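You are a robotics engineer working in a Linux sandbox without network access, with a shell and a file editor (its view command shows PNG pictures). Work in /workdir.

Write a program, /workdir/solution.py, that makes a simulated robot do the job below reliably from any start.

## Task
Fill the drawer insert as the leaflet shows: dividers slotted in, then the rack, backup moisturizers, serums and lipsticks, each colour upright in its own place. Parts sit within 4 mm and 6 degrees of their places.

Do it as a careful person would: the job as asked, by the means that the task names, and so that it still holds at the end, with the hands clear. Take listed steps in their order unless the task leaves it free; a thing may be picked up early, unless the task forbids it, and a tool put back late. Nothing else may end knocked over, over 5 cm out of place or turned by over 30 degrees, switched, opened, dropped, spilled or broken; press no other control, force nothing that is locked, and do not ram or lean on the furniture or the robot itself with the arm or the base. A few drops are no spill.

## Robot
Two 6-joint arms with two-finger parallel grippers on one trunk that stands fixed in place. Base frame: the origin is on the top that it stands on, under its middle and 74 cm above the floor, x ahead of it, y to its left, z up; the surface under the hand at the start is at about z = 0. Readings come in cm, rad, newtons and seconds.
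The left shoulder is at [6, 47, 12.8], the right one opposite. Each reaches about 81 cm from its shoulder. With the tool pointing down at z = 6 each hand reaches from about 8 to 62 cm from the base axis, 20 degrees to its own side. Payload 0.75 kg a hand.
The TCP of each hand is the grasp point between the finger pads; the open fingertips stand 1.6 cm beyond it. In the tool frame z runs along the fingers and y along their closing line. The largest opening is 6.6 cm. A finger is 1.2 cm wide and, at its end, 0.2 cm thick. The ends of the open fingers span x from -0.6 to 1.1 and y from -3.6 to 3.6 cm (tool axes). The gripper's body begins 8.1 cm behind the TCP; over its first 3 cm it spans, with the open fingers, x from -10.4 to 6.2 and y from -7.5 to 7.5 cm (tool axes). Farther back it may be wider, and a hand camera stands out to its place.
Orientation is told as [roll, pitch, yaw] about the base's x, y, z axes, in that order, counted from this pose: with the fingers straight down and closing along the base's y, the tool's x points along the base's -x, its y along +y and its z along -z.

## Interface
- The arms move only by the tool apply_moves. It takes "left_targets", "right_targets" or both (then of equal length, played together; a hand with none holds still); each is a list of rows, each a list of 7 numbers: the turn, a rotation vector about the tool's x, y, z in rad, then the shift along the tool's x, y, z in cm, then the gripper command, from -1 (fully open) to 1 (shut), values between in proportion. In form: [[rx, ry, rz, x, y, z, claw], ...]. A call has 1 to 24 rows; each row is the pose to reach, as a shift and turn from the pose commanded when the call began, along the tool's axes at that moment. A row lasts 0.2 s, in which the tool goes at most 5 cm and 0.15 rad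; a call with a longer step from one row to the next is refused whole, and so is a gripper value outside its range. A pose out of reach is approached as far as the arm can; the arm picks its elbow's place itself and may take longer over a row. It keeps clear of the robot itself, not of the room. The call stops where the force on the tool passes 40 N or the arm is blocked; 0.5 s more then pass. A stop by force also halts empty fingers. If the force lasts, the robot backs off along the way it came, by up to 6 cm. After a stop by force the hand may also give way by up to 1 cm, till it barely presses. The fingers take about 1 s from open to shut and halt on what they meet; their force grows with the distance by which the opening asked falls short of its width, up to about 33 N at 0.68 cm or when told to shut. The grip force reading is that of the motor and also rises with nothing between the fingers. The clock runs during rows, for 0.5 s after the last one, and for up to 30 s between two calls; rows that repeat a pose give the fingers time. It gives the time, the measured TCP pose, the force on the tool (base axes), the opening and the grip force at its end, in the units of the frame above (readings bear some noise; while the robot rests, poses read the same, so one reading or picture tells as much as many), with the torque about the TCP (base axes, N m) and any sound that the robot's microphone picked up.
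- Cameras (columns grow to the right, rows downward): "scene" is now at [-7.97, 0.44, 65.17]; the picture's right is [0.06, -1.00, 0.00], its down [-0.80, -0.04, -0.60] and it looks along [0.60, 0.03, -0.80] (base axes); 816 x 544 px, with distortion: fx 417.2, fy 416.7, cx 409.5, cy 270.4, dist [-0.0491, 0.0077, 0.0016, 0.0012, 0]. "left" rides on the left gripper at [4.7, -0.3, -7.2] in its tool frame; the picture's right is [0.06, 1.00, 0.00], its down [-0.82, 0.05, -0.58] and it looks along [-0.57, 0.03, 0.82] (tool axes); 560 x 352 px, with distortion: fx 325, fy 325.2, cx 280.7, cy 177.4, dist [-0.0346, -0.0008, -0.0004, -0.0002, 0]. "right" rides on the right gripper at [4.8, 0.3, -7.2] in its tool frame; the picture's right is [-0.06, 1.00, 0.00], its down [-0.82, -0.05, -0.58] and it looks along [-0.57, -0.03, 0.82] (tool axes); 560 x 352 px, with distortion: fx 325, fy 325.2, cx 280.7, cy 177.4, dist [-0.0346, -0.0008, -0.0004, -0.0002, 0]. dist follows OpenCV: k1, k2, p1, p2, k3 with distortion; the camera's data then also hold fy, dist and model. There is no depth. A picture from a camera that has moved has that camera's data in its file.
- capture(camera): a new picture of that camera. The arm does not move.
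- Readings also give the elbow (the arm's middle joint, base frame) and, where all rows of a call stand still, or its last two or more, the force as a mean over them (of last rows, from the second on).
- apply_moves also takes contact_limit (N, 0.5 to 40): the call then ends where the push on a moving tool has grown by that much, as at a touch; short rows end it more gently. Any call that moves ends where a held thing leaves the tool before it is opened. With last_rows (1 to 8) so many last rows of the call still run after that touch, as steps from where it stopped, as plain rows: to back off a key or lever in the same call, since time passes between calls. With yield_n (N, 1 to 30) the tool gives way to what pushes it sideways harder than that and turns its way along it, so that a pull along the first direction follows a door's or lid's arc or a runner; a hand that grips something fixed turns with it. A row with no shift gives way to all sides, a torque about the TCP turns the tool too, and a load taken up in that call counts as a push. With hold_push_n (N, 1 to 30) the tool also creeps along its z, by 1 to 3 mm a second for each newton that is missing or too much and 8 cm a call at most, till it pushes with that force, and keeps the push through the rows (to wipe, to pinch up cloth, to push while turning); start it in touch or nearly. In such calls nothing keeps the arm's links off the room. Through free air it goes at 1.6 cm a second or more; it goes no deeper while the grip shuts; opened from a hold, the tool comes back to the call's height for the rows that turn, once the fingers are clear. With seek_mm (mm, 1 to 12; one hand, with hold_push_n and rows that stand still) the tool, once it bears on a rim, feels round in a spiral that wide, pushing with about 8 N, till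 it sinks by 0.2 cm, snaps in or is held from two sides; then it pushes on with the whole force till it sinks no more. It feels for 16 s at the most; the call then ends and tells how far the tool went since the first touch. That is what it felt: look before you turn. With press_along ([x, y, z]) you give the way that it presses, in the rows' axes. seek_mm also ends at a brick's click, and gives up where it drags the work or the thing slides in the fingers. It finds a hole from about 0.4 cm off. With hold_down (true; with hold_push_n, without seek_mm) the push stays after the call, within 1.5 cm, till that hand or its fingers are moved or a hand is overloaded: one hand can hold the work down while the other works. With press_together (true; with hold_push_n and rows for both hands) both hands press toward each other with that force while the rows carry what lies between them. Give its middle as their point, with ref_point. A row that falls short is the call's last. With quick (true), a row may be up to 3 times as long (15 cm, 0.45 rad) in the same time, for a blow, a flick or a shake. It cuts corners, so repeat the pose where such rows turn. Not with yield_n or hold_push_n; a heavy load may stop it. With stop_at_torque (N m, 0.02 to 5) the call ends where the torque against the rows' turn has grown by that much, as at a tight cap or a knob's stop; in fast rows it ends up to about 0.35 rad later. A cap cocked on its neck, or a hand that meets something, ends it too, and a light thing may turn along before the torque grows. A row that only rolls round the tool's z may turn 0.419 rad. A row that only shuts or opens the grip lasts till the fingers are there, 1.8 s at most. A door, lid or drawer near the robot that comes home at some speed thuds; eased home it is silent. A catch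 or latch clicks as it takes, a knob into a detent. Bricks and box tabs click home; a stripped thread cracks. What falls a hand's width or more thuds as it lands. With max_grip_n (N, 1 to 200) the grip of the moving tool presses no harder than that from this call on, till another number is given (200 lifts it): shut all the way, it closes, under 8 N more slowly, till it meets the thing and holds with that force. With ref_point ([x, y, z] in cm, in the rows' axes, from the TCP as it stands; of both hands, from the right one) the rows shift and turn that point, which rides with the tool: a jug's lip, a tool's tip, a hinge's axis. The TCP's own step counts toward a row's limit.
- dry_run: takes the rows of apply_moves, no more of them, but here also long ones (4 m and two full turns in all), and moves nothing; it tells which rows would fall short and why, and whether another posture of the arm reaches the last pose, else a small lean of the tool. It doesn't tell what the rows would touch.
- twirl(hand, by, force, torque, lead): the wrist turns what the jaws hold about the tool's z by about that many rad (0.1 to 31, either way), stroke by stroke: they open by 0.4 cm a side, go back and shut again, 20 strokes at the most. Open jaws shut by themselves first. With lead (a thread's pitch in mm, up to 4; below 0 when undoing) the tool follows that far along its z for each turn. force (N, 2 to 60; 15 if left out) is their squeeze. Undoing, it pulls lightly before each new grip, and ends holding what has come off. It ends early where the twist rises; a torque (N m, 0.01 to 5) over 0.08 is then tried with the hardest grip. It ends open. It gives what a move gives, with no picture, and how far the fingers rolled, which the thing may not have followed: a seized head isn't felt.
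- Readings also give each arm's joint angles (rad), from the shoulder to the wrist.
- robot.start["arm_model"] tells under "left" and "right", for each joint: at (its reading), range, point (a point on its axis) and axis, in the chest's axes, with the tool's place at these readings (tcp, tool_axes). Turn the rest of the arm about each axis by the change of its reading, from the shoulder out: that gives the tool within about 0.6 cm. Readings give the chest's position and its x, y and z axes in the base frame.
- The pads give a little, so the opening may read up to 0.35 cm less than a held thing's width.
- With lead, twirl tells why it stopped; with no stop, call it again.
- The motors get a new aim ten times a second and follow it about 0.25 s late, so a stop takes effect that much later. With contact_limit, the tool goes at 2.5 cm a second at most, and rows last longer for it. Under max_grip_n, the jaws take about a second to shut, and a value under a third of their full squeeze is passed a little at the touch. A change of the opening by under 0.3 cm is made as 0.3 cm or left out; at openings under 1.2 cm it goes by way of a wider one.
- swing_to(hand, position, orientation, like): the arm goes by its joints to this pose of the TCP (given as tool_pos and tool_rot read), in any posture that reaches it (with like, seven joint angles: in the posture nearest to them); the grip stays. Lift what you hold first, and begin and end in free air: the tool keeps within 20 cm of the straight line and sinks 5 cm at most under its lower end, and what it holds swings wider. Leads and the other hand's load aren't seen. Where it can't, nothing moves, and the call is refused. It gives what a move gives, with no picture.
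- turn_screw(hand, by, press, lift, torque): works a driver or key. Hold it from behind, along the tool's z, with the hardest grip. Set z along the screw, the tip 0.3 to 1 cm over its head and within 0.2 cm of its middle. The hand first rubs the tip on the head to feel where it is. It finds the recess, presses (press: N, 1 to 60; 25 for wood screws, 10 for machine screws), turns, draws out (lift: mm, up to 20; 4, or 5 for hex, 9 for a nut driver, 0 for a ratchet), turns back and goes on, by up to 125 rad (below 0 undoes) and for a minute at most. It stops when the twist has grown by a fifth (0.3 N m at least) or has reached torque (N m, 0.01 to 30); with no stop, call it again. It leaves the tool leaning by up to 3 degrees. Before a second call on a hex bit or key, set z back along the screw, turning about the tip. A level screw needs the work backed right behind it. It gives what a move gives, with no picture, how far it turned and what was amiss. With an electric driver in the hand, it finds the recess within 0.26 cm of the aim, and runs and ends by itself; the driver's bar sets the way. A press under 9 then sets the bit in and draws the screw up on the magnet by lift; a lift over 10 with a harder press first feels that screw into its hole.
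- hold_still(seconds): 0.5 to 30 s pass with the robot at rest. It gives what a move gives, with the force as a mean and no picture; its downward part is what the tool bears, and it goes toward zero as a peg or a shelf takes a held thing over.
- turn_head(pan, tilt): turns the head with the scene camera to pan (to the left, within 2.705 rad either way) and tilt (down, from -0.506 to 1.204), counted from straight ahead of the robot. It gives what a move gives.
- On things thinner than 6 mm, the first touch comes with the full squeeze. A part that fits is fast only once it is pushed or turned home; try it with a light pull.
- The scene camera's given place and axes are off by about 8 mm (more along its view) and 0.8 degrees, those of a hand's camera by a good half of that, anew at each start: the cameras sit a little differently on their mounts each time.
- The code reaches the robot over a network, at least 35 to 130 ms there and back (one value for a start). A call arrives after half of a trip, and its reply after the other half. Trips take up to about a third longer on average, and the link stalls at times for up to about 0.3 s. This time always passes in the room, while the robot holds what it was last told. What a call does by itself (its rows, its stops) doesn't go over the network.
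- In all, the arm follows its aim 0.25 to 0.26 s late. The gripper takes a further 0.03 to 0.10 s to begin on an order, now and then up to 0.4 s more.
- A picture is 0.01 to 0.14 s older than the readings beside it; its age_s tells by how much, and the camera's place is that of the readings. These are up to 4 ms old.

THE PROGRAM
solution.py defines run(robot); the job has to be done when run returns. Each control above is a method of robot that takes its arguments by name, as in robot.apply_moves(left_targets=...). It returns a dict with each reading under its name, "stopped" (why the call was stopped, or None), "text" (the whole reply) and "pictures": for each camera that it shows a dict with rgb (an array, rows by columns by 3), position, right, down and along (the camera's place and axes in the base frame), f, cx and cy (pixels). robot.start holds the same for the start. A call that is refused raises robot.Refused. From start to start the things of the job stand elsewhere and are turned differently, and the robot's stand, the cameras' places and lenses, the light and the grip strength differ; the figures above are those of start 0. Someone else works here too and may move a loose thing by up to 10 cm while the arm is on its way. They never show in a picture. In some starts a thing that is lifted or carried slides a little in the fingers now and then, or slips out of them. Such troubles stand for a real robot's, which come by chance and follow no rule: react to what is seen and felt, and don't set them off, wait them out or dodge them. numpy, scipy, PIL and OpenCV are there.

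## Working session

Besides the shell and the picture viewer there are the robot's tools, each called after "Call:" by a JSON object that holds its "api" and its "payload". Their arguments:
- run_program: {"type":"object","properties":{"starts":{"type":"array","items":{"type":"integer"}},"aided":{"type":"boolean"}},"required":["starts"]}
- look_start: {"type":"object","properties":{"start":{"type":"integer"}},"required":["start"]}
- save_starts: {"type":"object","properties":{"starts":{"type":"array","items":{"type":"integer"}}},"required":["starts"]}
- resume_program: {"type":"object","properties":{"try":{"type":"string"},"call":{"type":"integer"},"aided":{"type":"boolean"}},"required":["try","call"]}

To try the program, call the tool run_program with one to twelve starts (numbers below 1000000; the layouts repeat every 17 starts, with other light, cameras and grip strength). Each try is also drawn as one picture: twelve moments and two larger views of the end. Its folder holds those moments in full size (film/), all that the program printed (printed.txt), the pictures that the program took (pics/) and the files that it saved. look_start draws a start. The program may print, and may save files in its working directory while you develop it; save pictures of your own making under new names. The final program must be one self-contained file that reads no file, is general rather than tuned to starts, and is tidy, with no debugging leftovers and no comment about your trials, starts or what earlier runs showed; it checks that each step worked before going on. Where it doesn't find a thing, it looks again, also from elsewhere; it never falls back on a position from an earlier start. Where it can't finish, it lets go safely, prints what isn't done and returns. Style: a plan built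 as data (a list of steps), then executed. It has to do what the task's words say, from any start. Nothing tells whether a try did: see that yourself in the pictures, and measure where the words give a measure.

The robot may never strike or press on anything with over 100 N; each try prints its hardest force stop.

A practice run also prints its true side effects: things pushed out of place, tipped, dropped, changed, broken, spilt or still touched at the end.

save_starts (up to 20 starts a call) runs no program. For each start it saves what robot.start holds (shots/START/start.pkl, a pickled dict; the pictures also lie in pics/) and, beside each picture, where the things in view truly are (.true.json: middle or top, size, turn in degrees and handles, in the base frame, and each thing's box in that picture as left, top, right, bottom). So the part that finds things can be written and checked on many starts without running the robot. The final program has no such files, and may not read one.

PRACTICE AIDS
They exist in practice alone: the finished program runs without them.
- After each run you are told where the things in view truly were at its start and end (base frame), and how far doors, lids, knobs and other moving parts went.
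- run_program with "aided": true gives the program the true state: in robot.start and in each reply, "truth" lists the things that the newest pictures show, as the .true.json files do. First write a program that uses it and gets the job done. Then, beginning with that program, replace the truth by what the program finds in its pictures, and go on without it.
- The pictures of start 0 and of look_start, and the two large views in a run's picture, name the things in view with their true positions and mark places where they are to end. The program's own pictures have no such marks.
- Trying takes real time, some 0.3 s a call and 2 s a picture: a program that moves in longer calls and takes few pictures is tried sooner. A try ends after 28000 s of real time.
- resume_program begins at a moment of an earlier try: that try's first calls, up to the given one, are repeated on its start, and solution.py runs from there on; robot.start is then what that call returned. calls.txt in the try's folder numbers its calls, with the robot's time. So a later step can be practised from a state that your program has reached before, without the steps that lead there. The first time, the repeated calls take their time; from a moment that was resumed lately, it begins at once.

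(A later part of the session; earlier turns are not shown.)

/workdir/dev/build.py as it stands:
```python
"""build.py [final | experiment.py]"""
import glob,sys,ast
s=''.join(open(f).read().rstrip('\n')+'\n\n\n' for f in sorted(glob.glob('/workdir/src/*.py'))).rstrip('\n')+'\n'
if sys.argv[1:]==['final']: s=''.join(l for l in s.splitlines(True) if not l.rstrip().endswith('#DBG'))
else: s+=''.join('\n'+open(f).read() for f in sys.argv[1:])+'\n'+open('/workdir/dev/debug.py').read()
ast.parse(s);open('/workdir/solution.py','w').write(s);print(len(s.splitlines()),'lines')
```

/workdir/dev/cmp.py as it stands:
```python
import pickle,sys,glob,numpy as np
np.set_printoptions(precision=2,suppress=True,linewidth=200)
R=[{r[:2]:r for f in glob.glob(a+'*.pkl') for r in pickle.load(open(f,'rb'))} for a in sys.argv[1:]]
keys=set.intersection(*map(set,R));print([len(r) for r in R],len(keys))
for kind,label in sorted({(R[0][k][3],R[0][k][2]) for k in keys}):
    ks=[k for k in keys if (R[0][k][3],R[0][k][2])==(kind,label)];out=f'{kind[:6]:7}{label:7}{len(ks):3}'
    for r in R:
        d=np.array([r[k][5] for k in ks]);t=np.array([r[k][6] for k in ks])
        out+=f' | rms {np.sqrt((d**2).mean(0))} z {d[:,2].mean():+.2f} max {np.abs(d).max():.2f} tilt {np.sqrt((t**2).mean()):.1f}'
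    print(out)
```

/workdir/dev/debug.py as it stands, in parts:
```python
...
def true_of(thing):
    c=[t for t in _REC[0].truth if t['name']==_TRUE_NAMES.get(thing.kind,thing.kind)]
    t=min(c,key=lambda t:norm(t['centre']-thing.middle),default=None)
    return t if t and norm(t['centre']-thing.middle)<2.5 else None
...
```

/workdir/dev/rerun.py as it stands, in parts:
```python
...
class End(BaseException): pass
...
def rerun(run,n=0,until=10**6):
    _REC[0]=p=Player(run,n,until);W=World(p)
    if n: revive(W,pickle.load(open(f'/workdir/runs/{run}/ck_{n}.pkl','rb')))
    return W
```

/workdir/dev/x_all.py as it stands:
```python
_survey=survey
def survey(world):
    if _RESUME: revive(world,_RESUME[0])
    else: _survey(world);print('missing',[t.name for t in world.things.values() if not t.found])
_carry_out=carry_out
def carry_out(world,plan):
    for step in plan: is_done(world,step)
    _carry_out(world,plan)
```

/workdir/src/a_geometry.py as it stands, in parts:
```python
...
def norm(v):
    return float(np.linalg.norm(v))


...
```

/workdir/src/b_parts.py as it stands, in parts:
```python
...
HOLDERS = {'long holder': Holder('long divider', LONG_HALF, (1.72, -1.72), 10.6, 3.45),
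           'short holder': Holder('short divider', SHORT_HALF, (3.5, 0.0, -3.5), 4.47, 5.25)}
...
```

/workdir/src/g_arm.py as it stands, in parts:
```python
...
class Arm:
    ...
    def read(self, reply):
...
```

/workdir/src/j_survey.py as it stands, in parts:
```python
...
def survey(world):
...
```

```bash
cd /workdir && while pgrep -f again.py >/dev/null; do sleep 5; done; python3 dev/cmp.py /tmp/ag_old /tmp/ag_new
```

```text
[397, 397] 397
long d above   31 | rms [0.05 0.06 0.06] z +0.03 max 0.17 tilt 0.5 | rms [0.06 0.06 0.07] z +0.05 max 0.16 tilt 0.4
long d down    35 | rms [0.06 0.07 0.14] z +0.01 max 0.78 tilt 0.8 | rms [0.06 0.06 0.08] z +0.07 max 0.17 tilt 0.5
long d hover   32 | rms [0.03 0.11 0.04] z +0.04 max 0.21 tilt 0.2 | rms [0.03 0.11 0.04] z +0.03 max 0.22 tilt 0.2
long d left    14 | rms [0.07 0.06 0.04] z +0.03 max 0.12 tilt 0.4 | rms [0.06 0.06 0.05] z +0.04 max 0.14 tilt 0.7
long d lifted  15 | rms [0.04 0.12 0.04] z +0.00 max 0.24 tilt 0.4 | rms [0.04 0.13 0.05] z +0.04 max 0.22 tilt 0.5
rack   above    8 | rms [0.03 0.09 0.07] z +0.06 max 0.18 tilt 0.5 | rms [0.04 0.08 0.07] z +0.06 max 0.15 tilt 0.5
rack   down     8 | rms [0.04 0.08 0.07] z +0.06 max 0.12 tilt 0.5 | rms [0.03 0.08 0.07] z +0.06 max 0.11 tilt 0.6
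rack   hover   10 | rms [0.13 0.11 0.29] z +0.17 max 0.69 tilt 38.8 | rms [0.7  0.11 0.18] z +0.12 max 1.57 tilt 39.0
rack   left     4 | rms [0.04 0.02 0.06] z +0.05 max 0.08 tilt 1.0 | rms [0.04 0.02 0.06] z +0.05 max 0.09 tilt 0.9
rack   lifted   4 | rms [0.08 0.16 0.08] z +0.03 max 0.23 tilt 0.8 | rms [0.07 0.16 0.09] z +0.04 max 0.22 tilt 0.8
short  above   56 | rms [0.09 0.08 0.12] z +0.07 max 0.62 tilt 0.9 | rms [0.08 0.09 0.07] z +0.06 max 0.26 tilt 0.5
short  down    56 | rms [0.07 0.07 0.07] z +0.04 max 0.36 tilt 0.7 | rms [0.07 0.07 0.06] z +0.05 max 0.21 tilt 0.6
short  hover   68 | rms [0.13 0.08 0.05] z +0.02 max 0.40 tilt 1.3 | rms [0.16 0.08 0.05] z +0.02 max 0.57 tilt 1.3
short  left    25 | rms [0.06 0.1  0.04] z +0.04 max 0.25 tilt 0.5 | rms [0.06 0.1  0.06] z +0.05 max 0.25 tilt 0.5
short  lifted  31 | rms [0.13 0.09 0.17] z +0.00 max 0.51 tilt 1.5 | rms [0.21 0.1  0.07] z +0.02 max 0.63 tilt 1.3
```

```bash
cd /workdir && python3 - <<'EOF'
import pickle,numpy as np
R=[r for s in 'ab' for r in pickle.load(open(f'/tmp/ag_new_{s}.pkl','rb'))]
O={(r[0],r[1]):r for s in 'ab' for r in pickle.load(open(f'/tmp/ag_old_{s}.pkl','rb'))}
for r in R:
    if np.linalg.norm(r[5])>0.3: print(r[:4],r[5].round(2),O[r[0],r[1]][5].round(2))
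EOF
grep -n "SEARCH" runs/022_start2/notes.txt | head -50 | cut -c1-170; cat dev/t18.py | head -40
```

```text
('022_start3', 272, 'above', 'short divider') [-0.16  0.26  0.04] [-0.19  0.25  0.  ]
('022_start3', 350, 'hover', 'short divider') [-0.57  0.03 -0.03] [-0.33  0.01  0.13]
('022_start3', 355, 'lifted', 'short divider') [-0.55  0.11  0.05] [-0.2   0.13  0.14]
('022_start5', 371, 'lifted', 'short divider') [0.33 0.06 0.12] [ 0.13  0.06 -0.35]
('022_start5', 527, 'hover', 'rack') [1.57 0.19 0.34] [-0.22  0.15  0.69]
('022_start5', 531, 'hover', 'rack') [1.53 0.15 0.43] [-0.23  0.17  0.59]
('022_start4', 164, 'hover', 'short divider') [ 0.57 -0.09  0.06] [ 0.36 -0.08  0.18]
('022_start4', 171, 'lifted', 'short divider') [ 0.63 -0.01 -0.02] [0.27 0.03 0.11]
('022_start4', 259, 'hover', 'short divider') [0.36 0.15 0.06] [0.35 0.14 0.06]
('022_start4', 264, 'hover', 'short divider') [0.37 0.1  0.06] [0.35 0.11 0.07]
('022_start4', 269, 'lifted', 'short divider') [0.45 0.11 0.05] [0.48 0.09 0.11]
('022_start4', 366, 'hover', 'short divider') [ 0.41  0.05 -0.01] [ 0.4   0.05 -0.01]
('022_start4', 370, 'hover', 'short divider') [0.41 0.09 0.  ] [0.4  0.08 0.01]
('022_start4', 375, 'lifted', 'short divider') [ 0.36 -0.03 -0.05] [0.15 0.08 0.51]
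4:[6] SEARCH mat [34.861  5.782] 0.676
10:[6] SEARCH insert True [40.01   5.939  2.601] tilt 1 sup 0.72 [294.]
23:[15] SEARCH CALIBRATE left 0.575 414 2.055 [ 0.003  0.    -0.     0.005  0.017  0.028]
27:[18] SEARCH CALIBRATE left 0.789 561 3.295 [0.002 0.004 0.    0.009 0.015 0.029]
31:[21] SEARCH CALIBRATE left 0.498 465 2.703 [ 0.002 -0.001  0.001  0.017  0.019  0.029]
54:[40] SEARCH CALIBRATE right 0.676 492 1.299 [ 0.003 -0.001 -0.001  0.017 -0.027 -0.023]
58:[43] SEARCH CALIBRATE right 0.667 537 1.359 [ 0.001 -0.002 -0.001  0.022 -0.022 -0.025]
62:[46] SEARCH CALIBRATE right 0.779 497 1.066 [-0.    -0.003 -0.     0.022 -0.023 -0.031]
73:[56] SEARCH WAY insert [2894.4 1935.4]
74:[56] SEARCH BEARINGS [0.538 0.776 0.505 0.685 0.663 0.776] 0.665
75:[56] SEARCH LEVEL [ 0.078 -0.001  0.002] [0.221 0.004 0.005]
77:[57] SEARCH mat [34.779  5.256] 0.706
88:[57] SEARCH rack False [0.    0.    2.075] tilt 0 sup 0.42 [158.  95.  89.  78.  67.  65.  52.   2.  -9. -60.]
98:[57] SEARCH white jar True [22.518 48.674  3.495] tilt 3 sup 0.82 [107.  50.  45.  44.  18.  14.   6.  -6. -10.]
103:[57] SEARCH blue jar True [44.357 48.605  3.111] tilt 1 sup 0.75 [77. 48. 37. 32.]
108:[57] SEARCH pink jar True [40.651 37.851  3.372] tilt 0 sup 0.86 [158.  65.  54.  52.]
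113:[57] SEARCH green jar True [46.28  27.571  3.373] tilt 0 sup 0.69 [114.  49.  46.  43.]
116:[57] SEARCH long holder True [22.873  5.351  2.294] tilt 0 sup 0.78 [504. -67.]
119:[57] SEARCH short holder False [0.  0.  1.4] tilt 0 sup 0.15 [-42. -51.]
126:[57] SEARCH long divider 1 True [24.584  5.372  2.295] tilt 0 sup 0.76 [229. 207.  86.  86.  74.  74.]
132:[57] SEARCH long divider 2 True [21.17   5.33   2.297] tilt 0 sup 0.77 [206.  89.  84.  79.  75.]
154:[57] SEARCH short divider 1 False [0.  0.  1.4] tilt 0 sup 0.35 [ 65.  51.  41.  36.  28.  10.   7.   1.  -2.  -2.  -2.  -2.  -4. -10. -10. -14. -14. -16. -19. -22. -
160:[57] SEARCH short divider 2 True [ 43.243 -20.942   2.317] tilt 0 sup 0.73 [ 74.  67. -11. -15. -16.]
182:[57] SEARCH short divider 3 False [0.  0.  1.4] tilt 0 sup 0.34 [ 62.  56.  35.  33.  27.   1.   1.  -0.  -0.  -0.  -3.  -6.  -7.  -9. -12. -12. -12. -17. -24. -25. -
184:[57] SEARCH brown serum True [29.417 40.658  5.437] tilt 0 sup 0.71 [57.]
189:[57] SEARCH black serum True [36.175 26.361  5.415] tilt 0 sup 0.70 [86. 21. 18. 13.]
193:[57] SEARCH yellow serum True [34.816 48.602  5.545] tilt 1 sup 0.71 [64. 21. 13.]
195:[57] SEARCH teal serum True [19.41  39.618  5.443] tilt 2 sup 0.61 [37.]
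197:[57] SEARCH red lipstick True [ 24.561 -26.153   4.609] tilt 0 sup 0.72 [90.]
199:[57] SEARCH pink lipstick True [ 27.862 -17.146   4.626] tilt 0 sup 0.81 [88.]
201:[57] SEARCH orange lipstick True [ 31.775 -17.108   4.622] tilt 0 sup 0.84 [111.]
204:[57] SEARCH purple lipstick True [ 43.769 -41.631   3.711] tilt 0 sup 0.79 [37.  4.]
208:[57] SEARCH black lipstick True [ 34.075 -25.178   4.602] tilt 0 sup 0.84 [51. 13. 10.]
209:[57] SEARCH WAY short divider 2 [245.7 229.9]
217:[58] SEARCH rack True [ 36.632 -34.411   2.975] tilt 0 sup 0.89 [117.  78.  76.  62.  61.]
220:[58] SEARCH short holder True [ 43.297 -17.473   2.299] tilt 0 sup 0.71 [84. 38.]
227:[58] SEARCH short divider 1 True [ 43.556 -17.715   2.224] tilt 9 sup 0.77 [29. 24. 20. 19. 14. 13.]
237:[58] SEARCH short divider 3 True [ 43.182 -14.083   2.91 ] tilt 13 sup 0.90 [35. 30. 26. 17. 16. 14. 13.  7.  8.]
265:[79] SEARCH WAY short divider 1 [122.1  84.2]
275:[86] SEARCH WAY short divider 3 [290.7 324.6]
562:[185] SEARCH WAY short divider 3 [208.  179.3]
586:[198] SEARCH WAY short divider 3 [79.4 51.3]
1461:[409] SEARCH short divider 2 True [ 43.24  -20.845   2.297] tilt 0 sup 0.51 [ 89.  87.  86.  81.  79.  77.  75. -10.]
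1471:[416] SEARCH WAY short divider 2 [149.7 121.5]
1494:[429] SEARCH WAY short divider 1 [100.5  73.2]
1517:[442] SEARCH WAY short divider 1 [97.1 61.4]
1550:[457] SEARCH short divider 2 True [ 43.224 -20.841   2.295] tilt 0 sup 0.51 [87. 83. 81. 78. 77. 74. 70. -9.]
1560:[464] SEARCH WAY short divider 2 [152.3 124. ]
1583:[477] SEARCH WAY short divider 1 [76.4 40. ]
1616:[492] SEARCH short divider 2 True [ 43.233 -20.841   2.301] tilt 0 sup 0.50 [85. 81. 80. 74. 73. 73. 72. -8.]
exec(open('/workdir/dev/t17.py').read().split("if __name__")[0])
class R:
    def __init__(s,n): s.start=pickle.load(open(f'shots/{n}/start.pkl','rb'))
    def capture(s,camera): return s.start
ims=[];log=[]
def note(*a):
    if a[0] in('SEARCH','ATTEMPT'): log.append(a[1:])
def compare(W,n):
    """names of things that are missing or off"""
    tr=truth(n);out=[];D0=(W.insert.middle-tr[0]['centre'])*[1,1,0]
    names=['insert']+['long divider']*2+['short divider']*3+[c+' jar' for c in JARS]+[c+' serum' for c in SERUMS]+['rack','red lipstick']
    for name,t in zip(names,tr):
        c=[th for th in W.known() if th.name.startswith(name)]
        if not c: out.append(name+' MISSING');continue
        th=min(c,key=lambda th:norm(th.middle-t['centre']-D0));d=th.middle-t['centre']-D0;tilt=np.degrees(angle_between(th.T[:3,2],UP))
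        yaw=np.degrees(wrap(heading(th.T[:3,0])-np.radians(t['yaw']+90*(name=='insert')))) if name in('insert','short divider') else 0
        if norm(d)>LIMIT or abs(tilt-t['tilt'])>4 or abs(yaw)>2: out.append(f"{name} off {d.round(1)} tilt {tilt:.0f}/{t['tilt']} yaw {yaw:.0f}")
    return list(dict.fromkeys(o[:52] for o in out))+[t.name+' MISSING' for t in W.things.values() if not t.found and (t.kind=='lipstick' or 'holder' in t.kind)]
LIMIT=.7
if __name__=='__main__' and 't18' in sys.argv[0]:
  for n in map(int,sys.argv[1:]):
    W=World(R(n));W.head.reset(told_pose(W.robot.start['pictures']['scene']),HEAD_DOUBT);t=time.time();log.clear()
    vs=W.look('scene');W.find(list(W.things.values()),vs);v=vs[0]
    print(n,round(time.time()-t,1),(W.mat.T[:2,3]-(W.insert.middle-truth(n)[0]['centre'])[:2]).round(1),*compare(W,n),sep=' | ')
    if len(sys.argv)==2:
        for l in log: print(*l)
    ims.append(render(v,W.scene(v),gamma=.7)[130:460,60:790])
  tile(ims,2,'v/a.png')
def checkpoint(*a): pass
def report(*a): pass
```

```bash
cd /workdir && cat > dev/t47.py <<'EOF'
"""replays surveys with the present code"""
exec(open('/workdir/dev/rerun.py').read())
L=[]
def note(*a):
    if a[0]=='SEARCH' and len(a)>4 and a[2] in(True,False): L.append((a[1],a[2],a[3],a[4]))
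def checkpoint(W,l): raise End('ck')
for RUN in sys.argv[1:]:
    L.clear();W=rerun(RUN)
    try: survey(W)
    except End as e:
        if str(e)!='ck': print(e)
    out=[];i=true_of(W.insert)
    for t in W.things.values():
        if not t.found: out.append(t.name+' MISSING');continue
        tr=true_of(t)
        if t.doubted: out.append(t.name+' doubted')
        if tr and i:
            d=t.middle-W.insert.middle-np.array(tr['centre'])+i['centre']
            if norm(d)>0.6: out.append(f'{t.name} {d.round(1)}')
        elif t.kind not in HOLDERS and t.kind!='mat': out.append(t.name+' ?')
    print(RUN,out,flush=True)
EOF
export OMP_NUM_THREADS=1; (python3 dev/t47.py 022_start2 022_start0 022_start1 022_start3 > /tmp/a1.log 2>&1 &) ; python3 dev/t47.py 022_start5 022_start4 022_start8 022_start10; sleep 20; cat /tmp/a1.log
```

```text
022_start5 ['pink lipstick ?', 'orange lipstick ?', 'purple lipstick ?', 'black lipstick ?']
022_start4 ['pink lipstick ?', 'orange lipstick ?', 'purple lipstick ?', 'black lipstick doubted', 'black lipstick ?']
022_start8 ['pink lipstick ?', 'orange lipstick ?', 'purple lipstick ?', 'black lipstick ?']
022_start10 ['blue jar [ 0.4  0.4 -0.5]', 'pink lipstick ?', 'orange lipstick ?', 'purple lipstick ?', 'black lipstick ?']
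022_start2 ['pink lipstick ?', 'orange lipstick ?', 'purple lipstick ?', 'black lipstick ?']
022_start0 ['pink lipstick ?', 'orange lipstick ?', 'purple lipstick ?', 'black lipstick ?']
022_start1 ['pink lipstick ?', 'orange lipstick ?', 'purple lipstick ?', 'black lipstick MISSING']
022_start3 ['pink lipstick ?', 'orange lipstick ?', 'purple lipstick ?', 'black lipstick ?']
```

```bash
cd /workdir && cp -r src bak/src_017 && python3 dev/build.py dev/x_all.py && python3 -c "import ast;ast.parse(open('solution.py').read())" && df -h /workdir | tail -1 && rm -rf runs/022_start{0,1,8,10}/pics
```

```text
2843 lines
/dev/vda        252G  3.7G   78G   5% /
```

Call:
{"api": "run_program", "payload": {"starts": [75,100,84,79,70,73], "aided": true}}

```text
start 75: the program ran to its end; ended at 2479 s after 1181 calls; force stops 0; side effects: none; picture: runs/023_start75/film.png
truly, at the start (base frame, cm): drawer insert middle [39.7, 5.4, 2.8], turned -90.0 degrees; long divider middle [25.2, 5.4, 2.3], turned -90.0 degrees; long divider middle [21.8, 5.4, 2.3], turned -90.0 degrees; short divider middle [43.6, -14.1, 2.3], turned 0.0 degrees; short divider middle [43.6, -17.6, 2.3], turned 0.0 degrees; short divider middle [43.6, -21.1, 2.3], turned 0.0 degrees; backup moisturizer middle [37.9, 27.6, 3.3], turned -117.0 degrees; backup moisturizer middle [46.9, 36.6, 3.3], turned -99.0 degrees; backup moisturizer middle [26.1, 45.8, 3.3], turned 115.0 degrees; backup moisturizer middle [44.7, 45.9, 3.3], turned -10.0 degrees; face serum middle [13.6, 35.8, 1.8], turned 91.0 degrees; face serum middle [29.5, 25.4, 5.4], turned -83.0 degrees; face serum middle [36.3, 45.1, 5.4], turned -27.0 degrees; face serum middle [13.1, 24.4, 1.8], turned -86.0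 degrees; lipstick rack middle [34.4, -37.8, 3.0], turned 175.0 degrees; lipstick middle [16.3, -2.0, 3.7], turned -176.0 degrees
truly, at the end (base frame, cm): drawer insert middle [39.8, 5.3, 2.8], turned -90.0 degrees; long divider middle [36.6, 5.3, 3.2], turned -90.0 degrees; long divider middle [42.6, 5.3, 3.2], turned -90.0 degrees; short divider middle [42.5, 12.4, 3.2], turned 0.0 degrees; short divider middle [42.5, 5.3, 3.2], turned 0.0 degrees; short divider middle [42.5, -1.8, 3.2], turned 0.0 degrees; backup moisturizer middle [45.9, 15.9, 4.2], turned -142.0 degrees; backup moisturizer middle [45.9, 8.8, 4.2], turned -132.0 degrees; backup moisturizer middle [46.0, 1.8, 4.2], turned 77.0 degrees; backup moisturizer middle [45.9, -5.2, 4.2], turned -34.0 degrees; face serum middle [39.7, 16.0, 6.3], turned 32.0 degrees; face serum middle [39.6, 8.9, 6.3], turned -35.0 degrees; face serum middle [39.6, 1.8, 6.3], turned -54.0 degrees; face serum middle [39.4, -5.3, 6.3], turned 101.0 degrees; lipstick rack middle [32.8, 5.4, 3.9], turned -90.0 degrees; lipstick middle [32.8, 15.7, 6.9], turned -127.0 degrees
missing []
brown serum: the left arm has no room to get there
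brown serum: not in sight where it was: brown serum
The insert is filled.

start 100: the program ran to its end; ended at 2401 s after 1099 calls; force stops 0; side effects: none; picture: runs/023_start100/film.png
truly, at the start (base frame, cm): drawer insert middle [38.0, 3.1, 2.8], turned -91.0 degrees; long divider middle [25.2, 0.4, 2.3], turned -90.0 degrees; long divider middle [21.8, 0.4, 2.3], turned -90.0 degrees; short divider middle [43.6, -19.1, 2.3], turned 0.0 degrees; short divider middle [43.6, -22.6, 2.3], turned 0.0 degrees; short divider middle [43.6, -26.1, 2.3], turned 0.0 degrees; backup moisturizer middle [37.9, 22.6, 3.3], turned -117.0 degrees; backup moisturizer middle [45.8, 28.2, 3.3], turned 130.0 degrees; backup moisturizer middle [37.7, 31.8, 3.3], turned -81.0 degrees; backup moisturizer middle [29.3, 43.2, 3.3], turned -119.0 degrees; face serum middle [10.8, 14.1, 4.5], turned -72.0 degrees; face serum middle [29.5, 20.4, 5.4], turned -83.0 degrees; face serum middle [44.0, 39.9, 5.4], turned -27.0 degrees; face serum middle [12.4, 33.9, 1.8], turned 84.0 degrees; lipstick rack middle [21.4, -33.0, 3.0], turned -176.0 degrees; lipstick middle [14.8, -11.4, 0.9], turned 99.0 degrees
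truly, at the end (base frame, cm): drawer insert middle [40.1, 2.9, 2.8], turned -92.0 degrees; long divider middle [36.9, 2.9, 3.2], turned -91.0 degrees; long divider middle [42.9, 2.8, 3.2], turned -91.0 degrees; short divider middle [43.0, 9.9, 3.2], turned -2.0 degrees; short divider middle [42.8, 2.8, 3.2], turned -1.0 degrees; short divider middle [42.6, -4.3, 3.2], turned -1.0 degrees; backup moisturizer middle [46.6, 13.4, 4.2], turned -121.0 degrees; backup moisturizer middle [46.3, 6.3, 4.2], turned 130.0 degrees; backup moisturizer middle [46.2, -0.8, 4.2], turned -92.0 degrees; backup moisturizer middle [46.1, -8.0, 4.2], turned 140.0 degrees; face serum middle [40.2, 13.4, 6.3], turned -13.0 degrees; face serum middle [40.0, 6.3, 6.3], turned -50.0 degrees; face serum middle [39.8, -0.8, 6.3], turned -48.0 degrees; face serum middle [39.7, -7.8, 6.3], turned -35.0 degrees; lipstick rack middle [33.1, 3.1, 3.9], turned -92.0 degrees; lipstick middle [33.4, 13.4, 6.9], turned -126.0 degrees
missing []
The insert is filled.

start 84: the program ran to its end; ended at 1798 s after 1097 calls; force stops 0; side effects: none; picture: runs/023_start84/film.png
truly, at the start (base frame, cm): drawer insert middle [39.7, 5.4, 2.8], turned -90.0 degrees; long divider middle [25.2, 5.4, 2.3], turned -90.0 degrees; long divider middle [21.8, 5.4, 2.3], turned -90.0 degrees; short divider middle [43.6, -14.1, 2.3], turned 0.0 degrees; short divider middle [43.6, -17.6, 2.3], turned 0.0 degrees; short divider middle [43.6, -21.1, 2.3], turned 0.0 degrees; backup moisturizer middle [36.0, 34.1, 3.3], turned 73.0 degrees; backup moisturizer middle [40.4, 46.5, 3.3], turned -173.0 degrees; backup moisturizer middle [46.5, 30.0, 3.3], turned 87.0 degrees; backup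 moisturizer middle [45.4, 37.1, 3.3], turned 83.0 degrees; face serum middle [19.9, 42.4, 5.4], turned 103.0 degrees; face serum middle [25.9, 26.0, 5.4], turned 0.0 degrees; face serum middle [21.0, 55.3, 1.8], turned 180.0 degrees; face serum middle [13.4, 29.0, 1.8], turned -92.0 degrees; lipstick rack middle [32.5, -38.1, 3.0], turned 3.0 degrees; lipstick middle [13.5, 0.2, 3.7], turned 119.0 degrees
truly, at the end (base frame, cm): drawer insert middle [40.0, 5.1, 2.8], turned -90.0 degrees; long divider middle [36.8, 5.1, 3.2], turned -90.0 degrees; long divider middle [42.8, 5.1, 3.2], turned -90.0 degrees; short divider middle [42.7, 12.2, 3.2], turned 0.0 degrees; short divider middle [42.7, -2.0, 3.2], turned 0.0 degrees; short divider middle [42.7, 5.0, 3.2], turned 0.0 degrees; backup moisturizer middle [46.3, 15.7, 4.2], turned 33.0 degrees; backup moisturizer middle [46.3, 8.6, 4.2], turned 95.0 degrees; backup moisturizer middle [46.3, 1.5, 4.2], turned 55.0 degrees; backup moisturizer middle [46.2, -5.6, 4.2], turned 91.0 degrees; face serum middle [39.9, 15.8, 6.3], turned 147.0 degrees; face serum middle [39.8, 8.7, 6.3], turned 22.0 degrees; face serum middle [21.0, 55.3, 1.8], turned 180.0 degrees; face serum middle [39.8, -5.5, 6.3], turned 128.0 degrees; lipstick rack middle [33.2, 5.0, 3.9], turned 90.0 degrees; lipstick middle [33.2, 15.4, 6.9], turned -173.0 degrees
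missing []
yellow serum: the left arm has no room to get there
yellow serum: neither hand can get at the yellow serum
yellow serum: neither hand can get at the yellow serum
yellow serum: neither hand can get at the yellow serum
yellow serum: neither hand can get at the yellow serum
yellow serum: neither hand can get at the yellow serum
yellow serum: neither hand can get at the yellow serum
yellow serum: neither hand can get at the yellow serum
yellow serum: neither hand can get at the yellow serum
yellow serum: neither hand can get at the yellow serum
yellow serum: neither hand can get at the yellow serum
yellow serum: neither hand can get at the yellow serum
yellow serum: neither hand can get at the yellow serum
yellow serum: neither hand can get at the yellow serum
yellow serum: neither hand can get at the yellow serum
yellow serum: neither hand can get at the yellow serum
yellow serum: neither hand can get at the yellow serum
yellow serum: neither hand can get at the yellow serum
yellow serum: neither hand can get at the yellow serum
yellow serum: neither hand can get at the yellow serum
yellow serum: neither hand can get at the yellow serum
yellow serum: neither hand can get at the yellow serum
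yellow serum: neither hand can get at the yellow serum
yellow serum: neither hand can get at the yellow serum
Not done: yellow serum

start 79: the program ran to its end; ended at 1979 s after 1089 calls; force stops 0; side effects: none; picture: runs/023_start79/film.png
truly, at the start (base frame, cm): drawer insert middle [36.3, 4.6, 3.2], turned -89.0 degrees; long divider middle [25.2, 5.4, 2.3], turned -90.0 degrees; long divider middle [21.8, 5.4, 2.3], turned -90.0 degrees; short divider middle [43.6, -14.1, 2.3], turned 0.0 degrees; short divider middle [43.6, -17.6, 2.3], turned 0.0 degrees; short divider middle [43.6, -21.1, 2.3], turned 0.0 degrees; backup moisturizer middle [37.9, 27.6, 3.3], turned -117.0 degrees; backup moisturizer middle [46.7, 48.3, 3.3], turned 32.0 degrees; backup moisturizer middle [37.7, 36.8, 3.3], turned -81.0 degrees; backup moisturizer middle [26.0, 48.4, 3.3], turned -117.0 degrees; face serum middle [21.5, 28.1, 5.4], turned 6.0 degrees; face serum middle [29.5, 25.4, 5.4], turned -83.0 degrees; face serum middle [35.1, 47.4, 5.4], turned 122.0 degrees; face serum middle [20.8, 40.8, 5.4], turned -128.0 degrees; lipstick rack middle [36.9, -34.4, 3.0], turned 0.0 degrees; lipstick middle [15.0, -7.6, 0.9], turned -88.0 degrees
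truly, at the end (base frame, cm): drawer insert middle [38.6, 4.1, 2.8], turned -89.0 degrees; long divider middle [35.4, 4.1, 3.2], turned -89.0 degrees; long divider middle [41.4, 4.2, 3.2], turned -89.0 degrees; short divider middle [41.2, 11.2, 3.2], turned 0.0 degrees; short divider middle [41.3, 4.1, 3.2], turned 0.0 degrees; short divider middle [41.4, -2.9, 3.2], turned 0.0 degrees; backup moisturizer middle [44.8, 15.0, 4.2], turned -123.0 degrees; backup moisturizer middle [44.9, 7.7, 4.2], turned -59.0 degrees; backup moisturizer middle [44.9, 0.7, 4.2], turned -116.0 degrees; backup moisturizer middle [45.0, -6.4, 4.2], turned 107.0 degrees; face serum middle [38.2, 14.7, 6.3], turned 56.0 degrees; face serum middle [38.3, 7.7, 6.3], turned -36.0 degrees; face serum middle [38.5, 0.7, 6.3], turned 58.0 degrees; face serum middle [38.5, -6.6, 6.3], turned 55.0 degrees; lipstick rack middle [31.9, 4.2, 3.9], turned 91.0 degrees; lipstick middle [31.8, 14.7, 6.9], turned 170.0 degrees
missing []
green jar: no clear way for the left arm
red lipstick: there is no room to grasp the red lipstick so
The insert is filled.

start 70: the program ran to its end; ended at 2008 s after 971 calls; force stops 0; side effects: none; picture: runs/023_start70/film.png
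truly, at the start (base frame, cm): drawer insert middle [39.0, 5.2, 2.8], turned -90.0 degrees; long divider middle [24.5, 5.2, 2.3], turned -90.0 degrees; long divider middle [21.1, 5.2, 2.3], turned -90.0 degrees; short divider middle [43.0, -14.2, 2.3], turned 0.0 degrees; short divider middle [43.0, -17.7, 2.3], turned 0.0 degrees; short divider middle [43.0, -21.2, 2.3], turned 0.0 degrees; backup moisturizer middle [22.7, 48.4, 3.3], turned 40.0 degrees; backup moisturizer middle [44.4, 48.2, 3.3], turned 39.0 degrees; backup moisturizer middle [40.7, 37.5, 3.3], turned 136.0 degrees; backup moisturizer middle [46.3, 27.3, 3.3], turned -63.0 degrees; face serum middle [29.5, 40.4, 5.4], turned -72.0 degrees; face serum middle [36.2, 26.0, 5.4], turned 116.0 degrees; face serum middle [35.0, 48.3, 5.4], turned -111.0 degrees; face serum middle [19.5, 39.3, 5.4], turned 33.0 degrees; lipstick rack middle [36.4, -34.6, 3.0], turned 0.0 degrees; lipstick middle [24.3, -26.3, 4.6], turned -51.0 degrees
truly, at the end (base frame, cm): drawer insert middle [39.2, 5.1, 2.8], turned -90.0 degrees; long divider middle [42.0, 5.2, 3.2], turned -90.0 degrees; long divider middle [36.0, 5.1, 3.2], turned -90.0 degrees; short divider middle [41.9, 12.2, 3.2], turned 0.0 degrees; short divider middle [41.9, 5.1, 3.2], turned 0.0 degrees; short divider middle [41.9, -2.0, 3.2], turned 0.0 degrees; backup moisturizer middle [45.4, 15.8, 4.2], turned 33.0 degrees; backup moisturizer middle [45.4, 8.7, 4.2], turned -79.0 degrees; backup moisturizer middle [45.4, 1.5, 4.2], turned 111.0 degrees; backup moisturizer middle [45.6, -5.5, 4.2], turned -62.0 degrees; face serum middle [39.0, 15.7, 6.3], turned -55.0 degrees; face serum middle [39.1, 8.7, 6.3], turned 149.0 degrees; face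 serum middle [39.1, 1.7, 6.3], turned -148.0 degrees; face serum middle [39.1, -5.5, 6.3], turned -164.0 degrees; lipstick rack middle [32.2, 5.3, 3.9], turned 90.0 degrees; lipstick middle [32.2, 15.6, 6.9], turned -55.0 degrees
missing []
The insert is filled.

start 73: the program ran to its end; ended at 1859 s after 1075 calls; force stops 0; side effects: none; picture: runs/023_start73/film.png
truly, at the start (base frame, cm): drawer insert middle [39.7, 5.4, 2.8], turned -90.0 degrees; long divider middle [25.2, 5.4, 2.3], turned -90.0 degrees; long divider middle [21.8, 5.4, 2.3], turned -90.0 degrees; short divider middle [43.6, -14.1, 2.3], turned 0.0 degrees; short divider middle [43.6, -17.6, 2.3], turned 0.0 degrees; short divider middle [43.6, -21.1, 2.3], turned 0.0 degrees; backup moisturizer middle [28.7, 48.5, 3.3], turned 164.0 degrees; backup moisturizer middle [40.5, 37.5, 3.3], turned 23.0 degrees; backup moisturizer middle [20.5, 43.8, 3.3], turned 164.0 degrees; backup moisturizer middle [47.1, 27.4, 3.3], turned -63.0 degrees; face serum middle [28.9, 39.2, 5.4], turned -69.0 degrees; face serum middle [29.5, 25.4, 5.4], turned -83.0 degrees; face serum middle [39.0, 45.4, 5.4], turned 99.0 degrees; face serum middle [20.4, 29.7, 5.4], turned -85.0 degrees; lipstick rack middle [36.9, -34.4, 3.0], turned 0.0 degrees; lipstick middle [24.9, -26.5, 4.6], turned -141.0 degrees
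truly, at the end (base frame, cm): drawer insert middle [39.9, 5.4, 2.8], turned -90.0 degrees; long divider middle [42.7, 5.4, 3.2], turned -90.0 degrees; long divider middle [36.7, 5.5, 3.2], turned -90.0 degrees; short divider middle [42.6, 12.5, 3.2], turned 0.0 degrees; short divider middle [42.6, 5.4, 3.2], turned 0.0 degrees; short divider middle [42.6, -1.6, 3.2], turned 0.0 degrees; backup moisturizer middle [46.0, 16.0, 4.2], turned 81.0 degrees; backup moisturizer middle [46.1, 8.9, 4.2], turned -25.0 degrees; backup moisturizer middle [46.1, 2.0, 4.2], turned -17.0 degrees; backup moisturizer middle [46.1, -5.1, 4.2], turned -108.0 degrees; face serum middle [39.9, 16.0, 6.3], turned -44.0 degrees; face serum middle [39.7, 8.9, 6.3], turned -37.0 degrees; face serum middle [39.8, 1.9, 6.3], turned 81.0 degrees; face serum middle [39.7, -5.2, 6.3], turned -48.0 degrees; lipstick rack middle [33.0, 5.5, 3.9], turned 90.0 degrees; lipstick middle [33.1, 15.8, 6.9], turned -146.0 degrees
missing []
The insert is filled.
```

```bash
cd /workdir; grep -n "CHECKPOINT yellow" runs/023_start84/notes.txt | head -3; n=$(grep -n "CHECKPOINT yellow" runs/023_start84/notes.txt | head -1 | cut -d: -f1); sed -n "$n,+40p" runs/023_start84/notes.txt | cut -c1-420; cat dev/n.sh
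```

```text
1335:[643] CHECKPOINT yellow serum cpu 387.652
1390:[695] CHECKPOINT yellow serum cpu 393.109
1405:[705] CHECKPOINT yellow serum cpu 408.38
[643] CHECKPOINT yellow serum cpu 387.652
[644] DRY left every row is in reach
[645] DRY left every row is in reach
[646] DRY left every row is in reach
[647] DRY left every row is in reach
[648] DRY left every row is in reach
[649] DRY left every row is in reach
[650] DRY left every row is in reach
[651] DRY left every row is in reach
[652] DRY left every row is in reach
[653] DRY left left hand would fall short: row 10, 11, 12, 13, 14, 15 (row 10: the arm would meet the robot's body; short by 2.9 cm and 0.314 rad; another posture of the arm reaches the last pose)
[654] DRY left every row is in reach
[655] DRY left every row is in reach
[656] DRY left every row is in reach
[657] DRY left every row is in reach
[658] DRY left every row is in reach
[659] DRY left every row is in reach
[660] DRY right right hand would fall short: row 6, 7, 8, 9, 10, 11, 12, 13, 14, 15 (row 6: the arm would meet the other arm; short by 2.0 cm and 0.209 rad; another posture of the arm reaches the last pose)
[661] DRY right right hand would fall short: row 6, 7, 8, 9, 10, 11, 12, 13, 14 (row 6: the arm would meet the other arm; short by 2.6 cm and 0.279 rad; another posture of the arm reaches the last pose)
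[662] DRY right right hand would fall short: row 3, 4, 5, 6, 7, 8 (row 3: the arm would meet the other arm; short by 4.7 cm and 0.175 rad; another posture of the arm reaches the last pose)
[663] DRY right every row is in reach
[664] DRY right every row is in reach
[665] DRY left every row is in reach
[666] DRY left every row is in reach
[667] DRY left every row is in reach
[668] DRY left every row is in reach
[669] DRY left every row is in reach
[670] DRY right right hand would fall short: row 4, 5, 6, 7, 8, 9, 10 (row 4: the arm would meet the other arm; short by 7.6 cm and 0.175 rad; another posture of the arm reaches the last pose)
[671] DRY right right hand would fall short: row 4, 5, 6, 7, 8, 9 (row 4: the arm would meet the other arm; short by 9.9 cm and 0.157 rad; another posture of the arm reaches the last pose)
[672] DRY right right hand would fall short: row 4, 5, 6, 7, 8, 9 (row 4: the arm would meet the other arm; short by 9.7 cm and 0.105 rad; another posture of the arm reaches the last pose)
[673] DRY right right hand would fall short: row 5, 6, 7, 8, 9, 10, 11, 12, 13 (row 5: the arm would meet the other arm; short by 4.2 cm and 0.244 rad; another posture of the arm reaches the last pose)
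[674] DRY left every row is in reach
[675] DRY right right hand would fall short: row 5, 6, 7, 8, 9, 10, 11, 12, 13 (row 5: the arm would meet the other arm; short by 2.9 cm and 0.157 rad; another posture of the arm reaches the last pose)
[676] DRY left left hand would fall short: row 11, 12 (row 11: the arm would meet the robot's body; short by 3.2 cm and 0.017 rad; no clear posture reaches the last pose from here; it does with the tool turned by [-0.175, 0.209, 0.0] rad about the base axes)
[677] DRY left left hand would fall short: row 11, 12 (row 11: the arm would meet the robot's body; short by 1.7 cm and 0.0 rad; no clear posture reaches the last pose from here; it does with the tool turned by [0.017, 0.262, 0.0] rad about the base axes)
[678] DRY left left hand would fall short: row 10, 11, 12 (row 10: the arm would meet the robot's body; short by 0.7 cm and 0.0 rad; no clear posture reaches the last pose from here; it does with the tool turned by [0.052, 0.524, 0.017] rad about the base axes)
[679] DRY left every row is in reach
[680] DRY left left hand would fall short: row 10, 11 (row 10: the arm would meet the robot's body; short by 3.6 cm and 0.035 rad; no clear posture reaches the last pose from here; it does with the tool turned by [-0.314, 0.349, 0.244] rad about the base axes)
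[681] DRY left left hand would fall short: row 10, 11 (row 10: the arm would meet the robot's body; short by 2.6 cm and 0.017 rad; no clear posture reaches the last pose from here; it does with the tool turned by [-0.14, 0.175, 0.14] rad about the base axes)
[682] DRY left every row is in reach
[683] DRY left left hand would fall short: row 9, 10, 11 (row 9: the arm would meet the robot's body; short by 1.1 cm and 0.017 rad; no clear posture reaches the last pose from here; it does with the tool turned by [-0.332, 0.384, 0.105] rad about the base axes)
#!/bin/bash
# n.sh RUN FROM TO [grep -v pattern]
awk -v a=$2 -v b=$3 '{n=substr($1,2)+0} n>=a&&n<=b' /workdir/runs/$1/notes.txt | grep -v -E "\] (PIC|move|ATTEMPT${4:+|$4})" | sed 's/long divider /LD/g; s/short divider /SD/g;s/  */ /g; s/\[ /[/g; s/ \]/]/g; s/REPORT //; s/belief-truth/b-t/; s/ sd \[[^]]*\]//; s/off seat/off/; s/\([^0-9]\)0\./\1./g' | cut -c1-200
```

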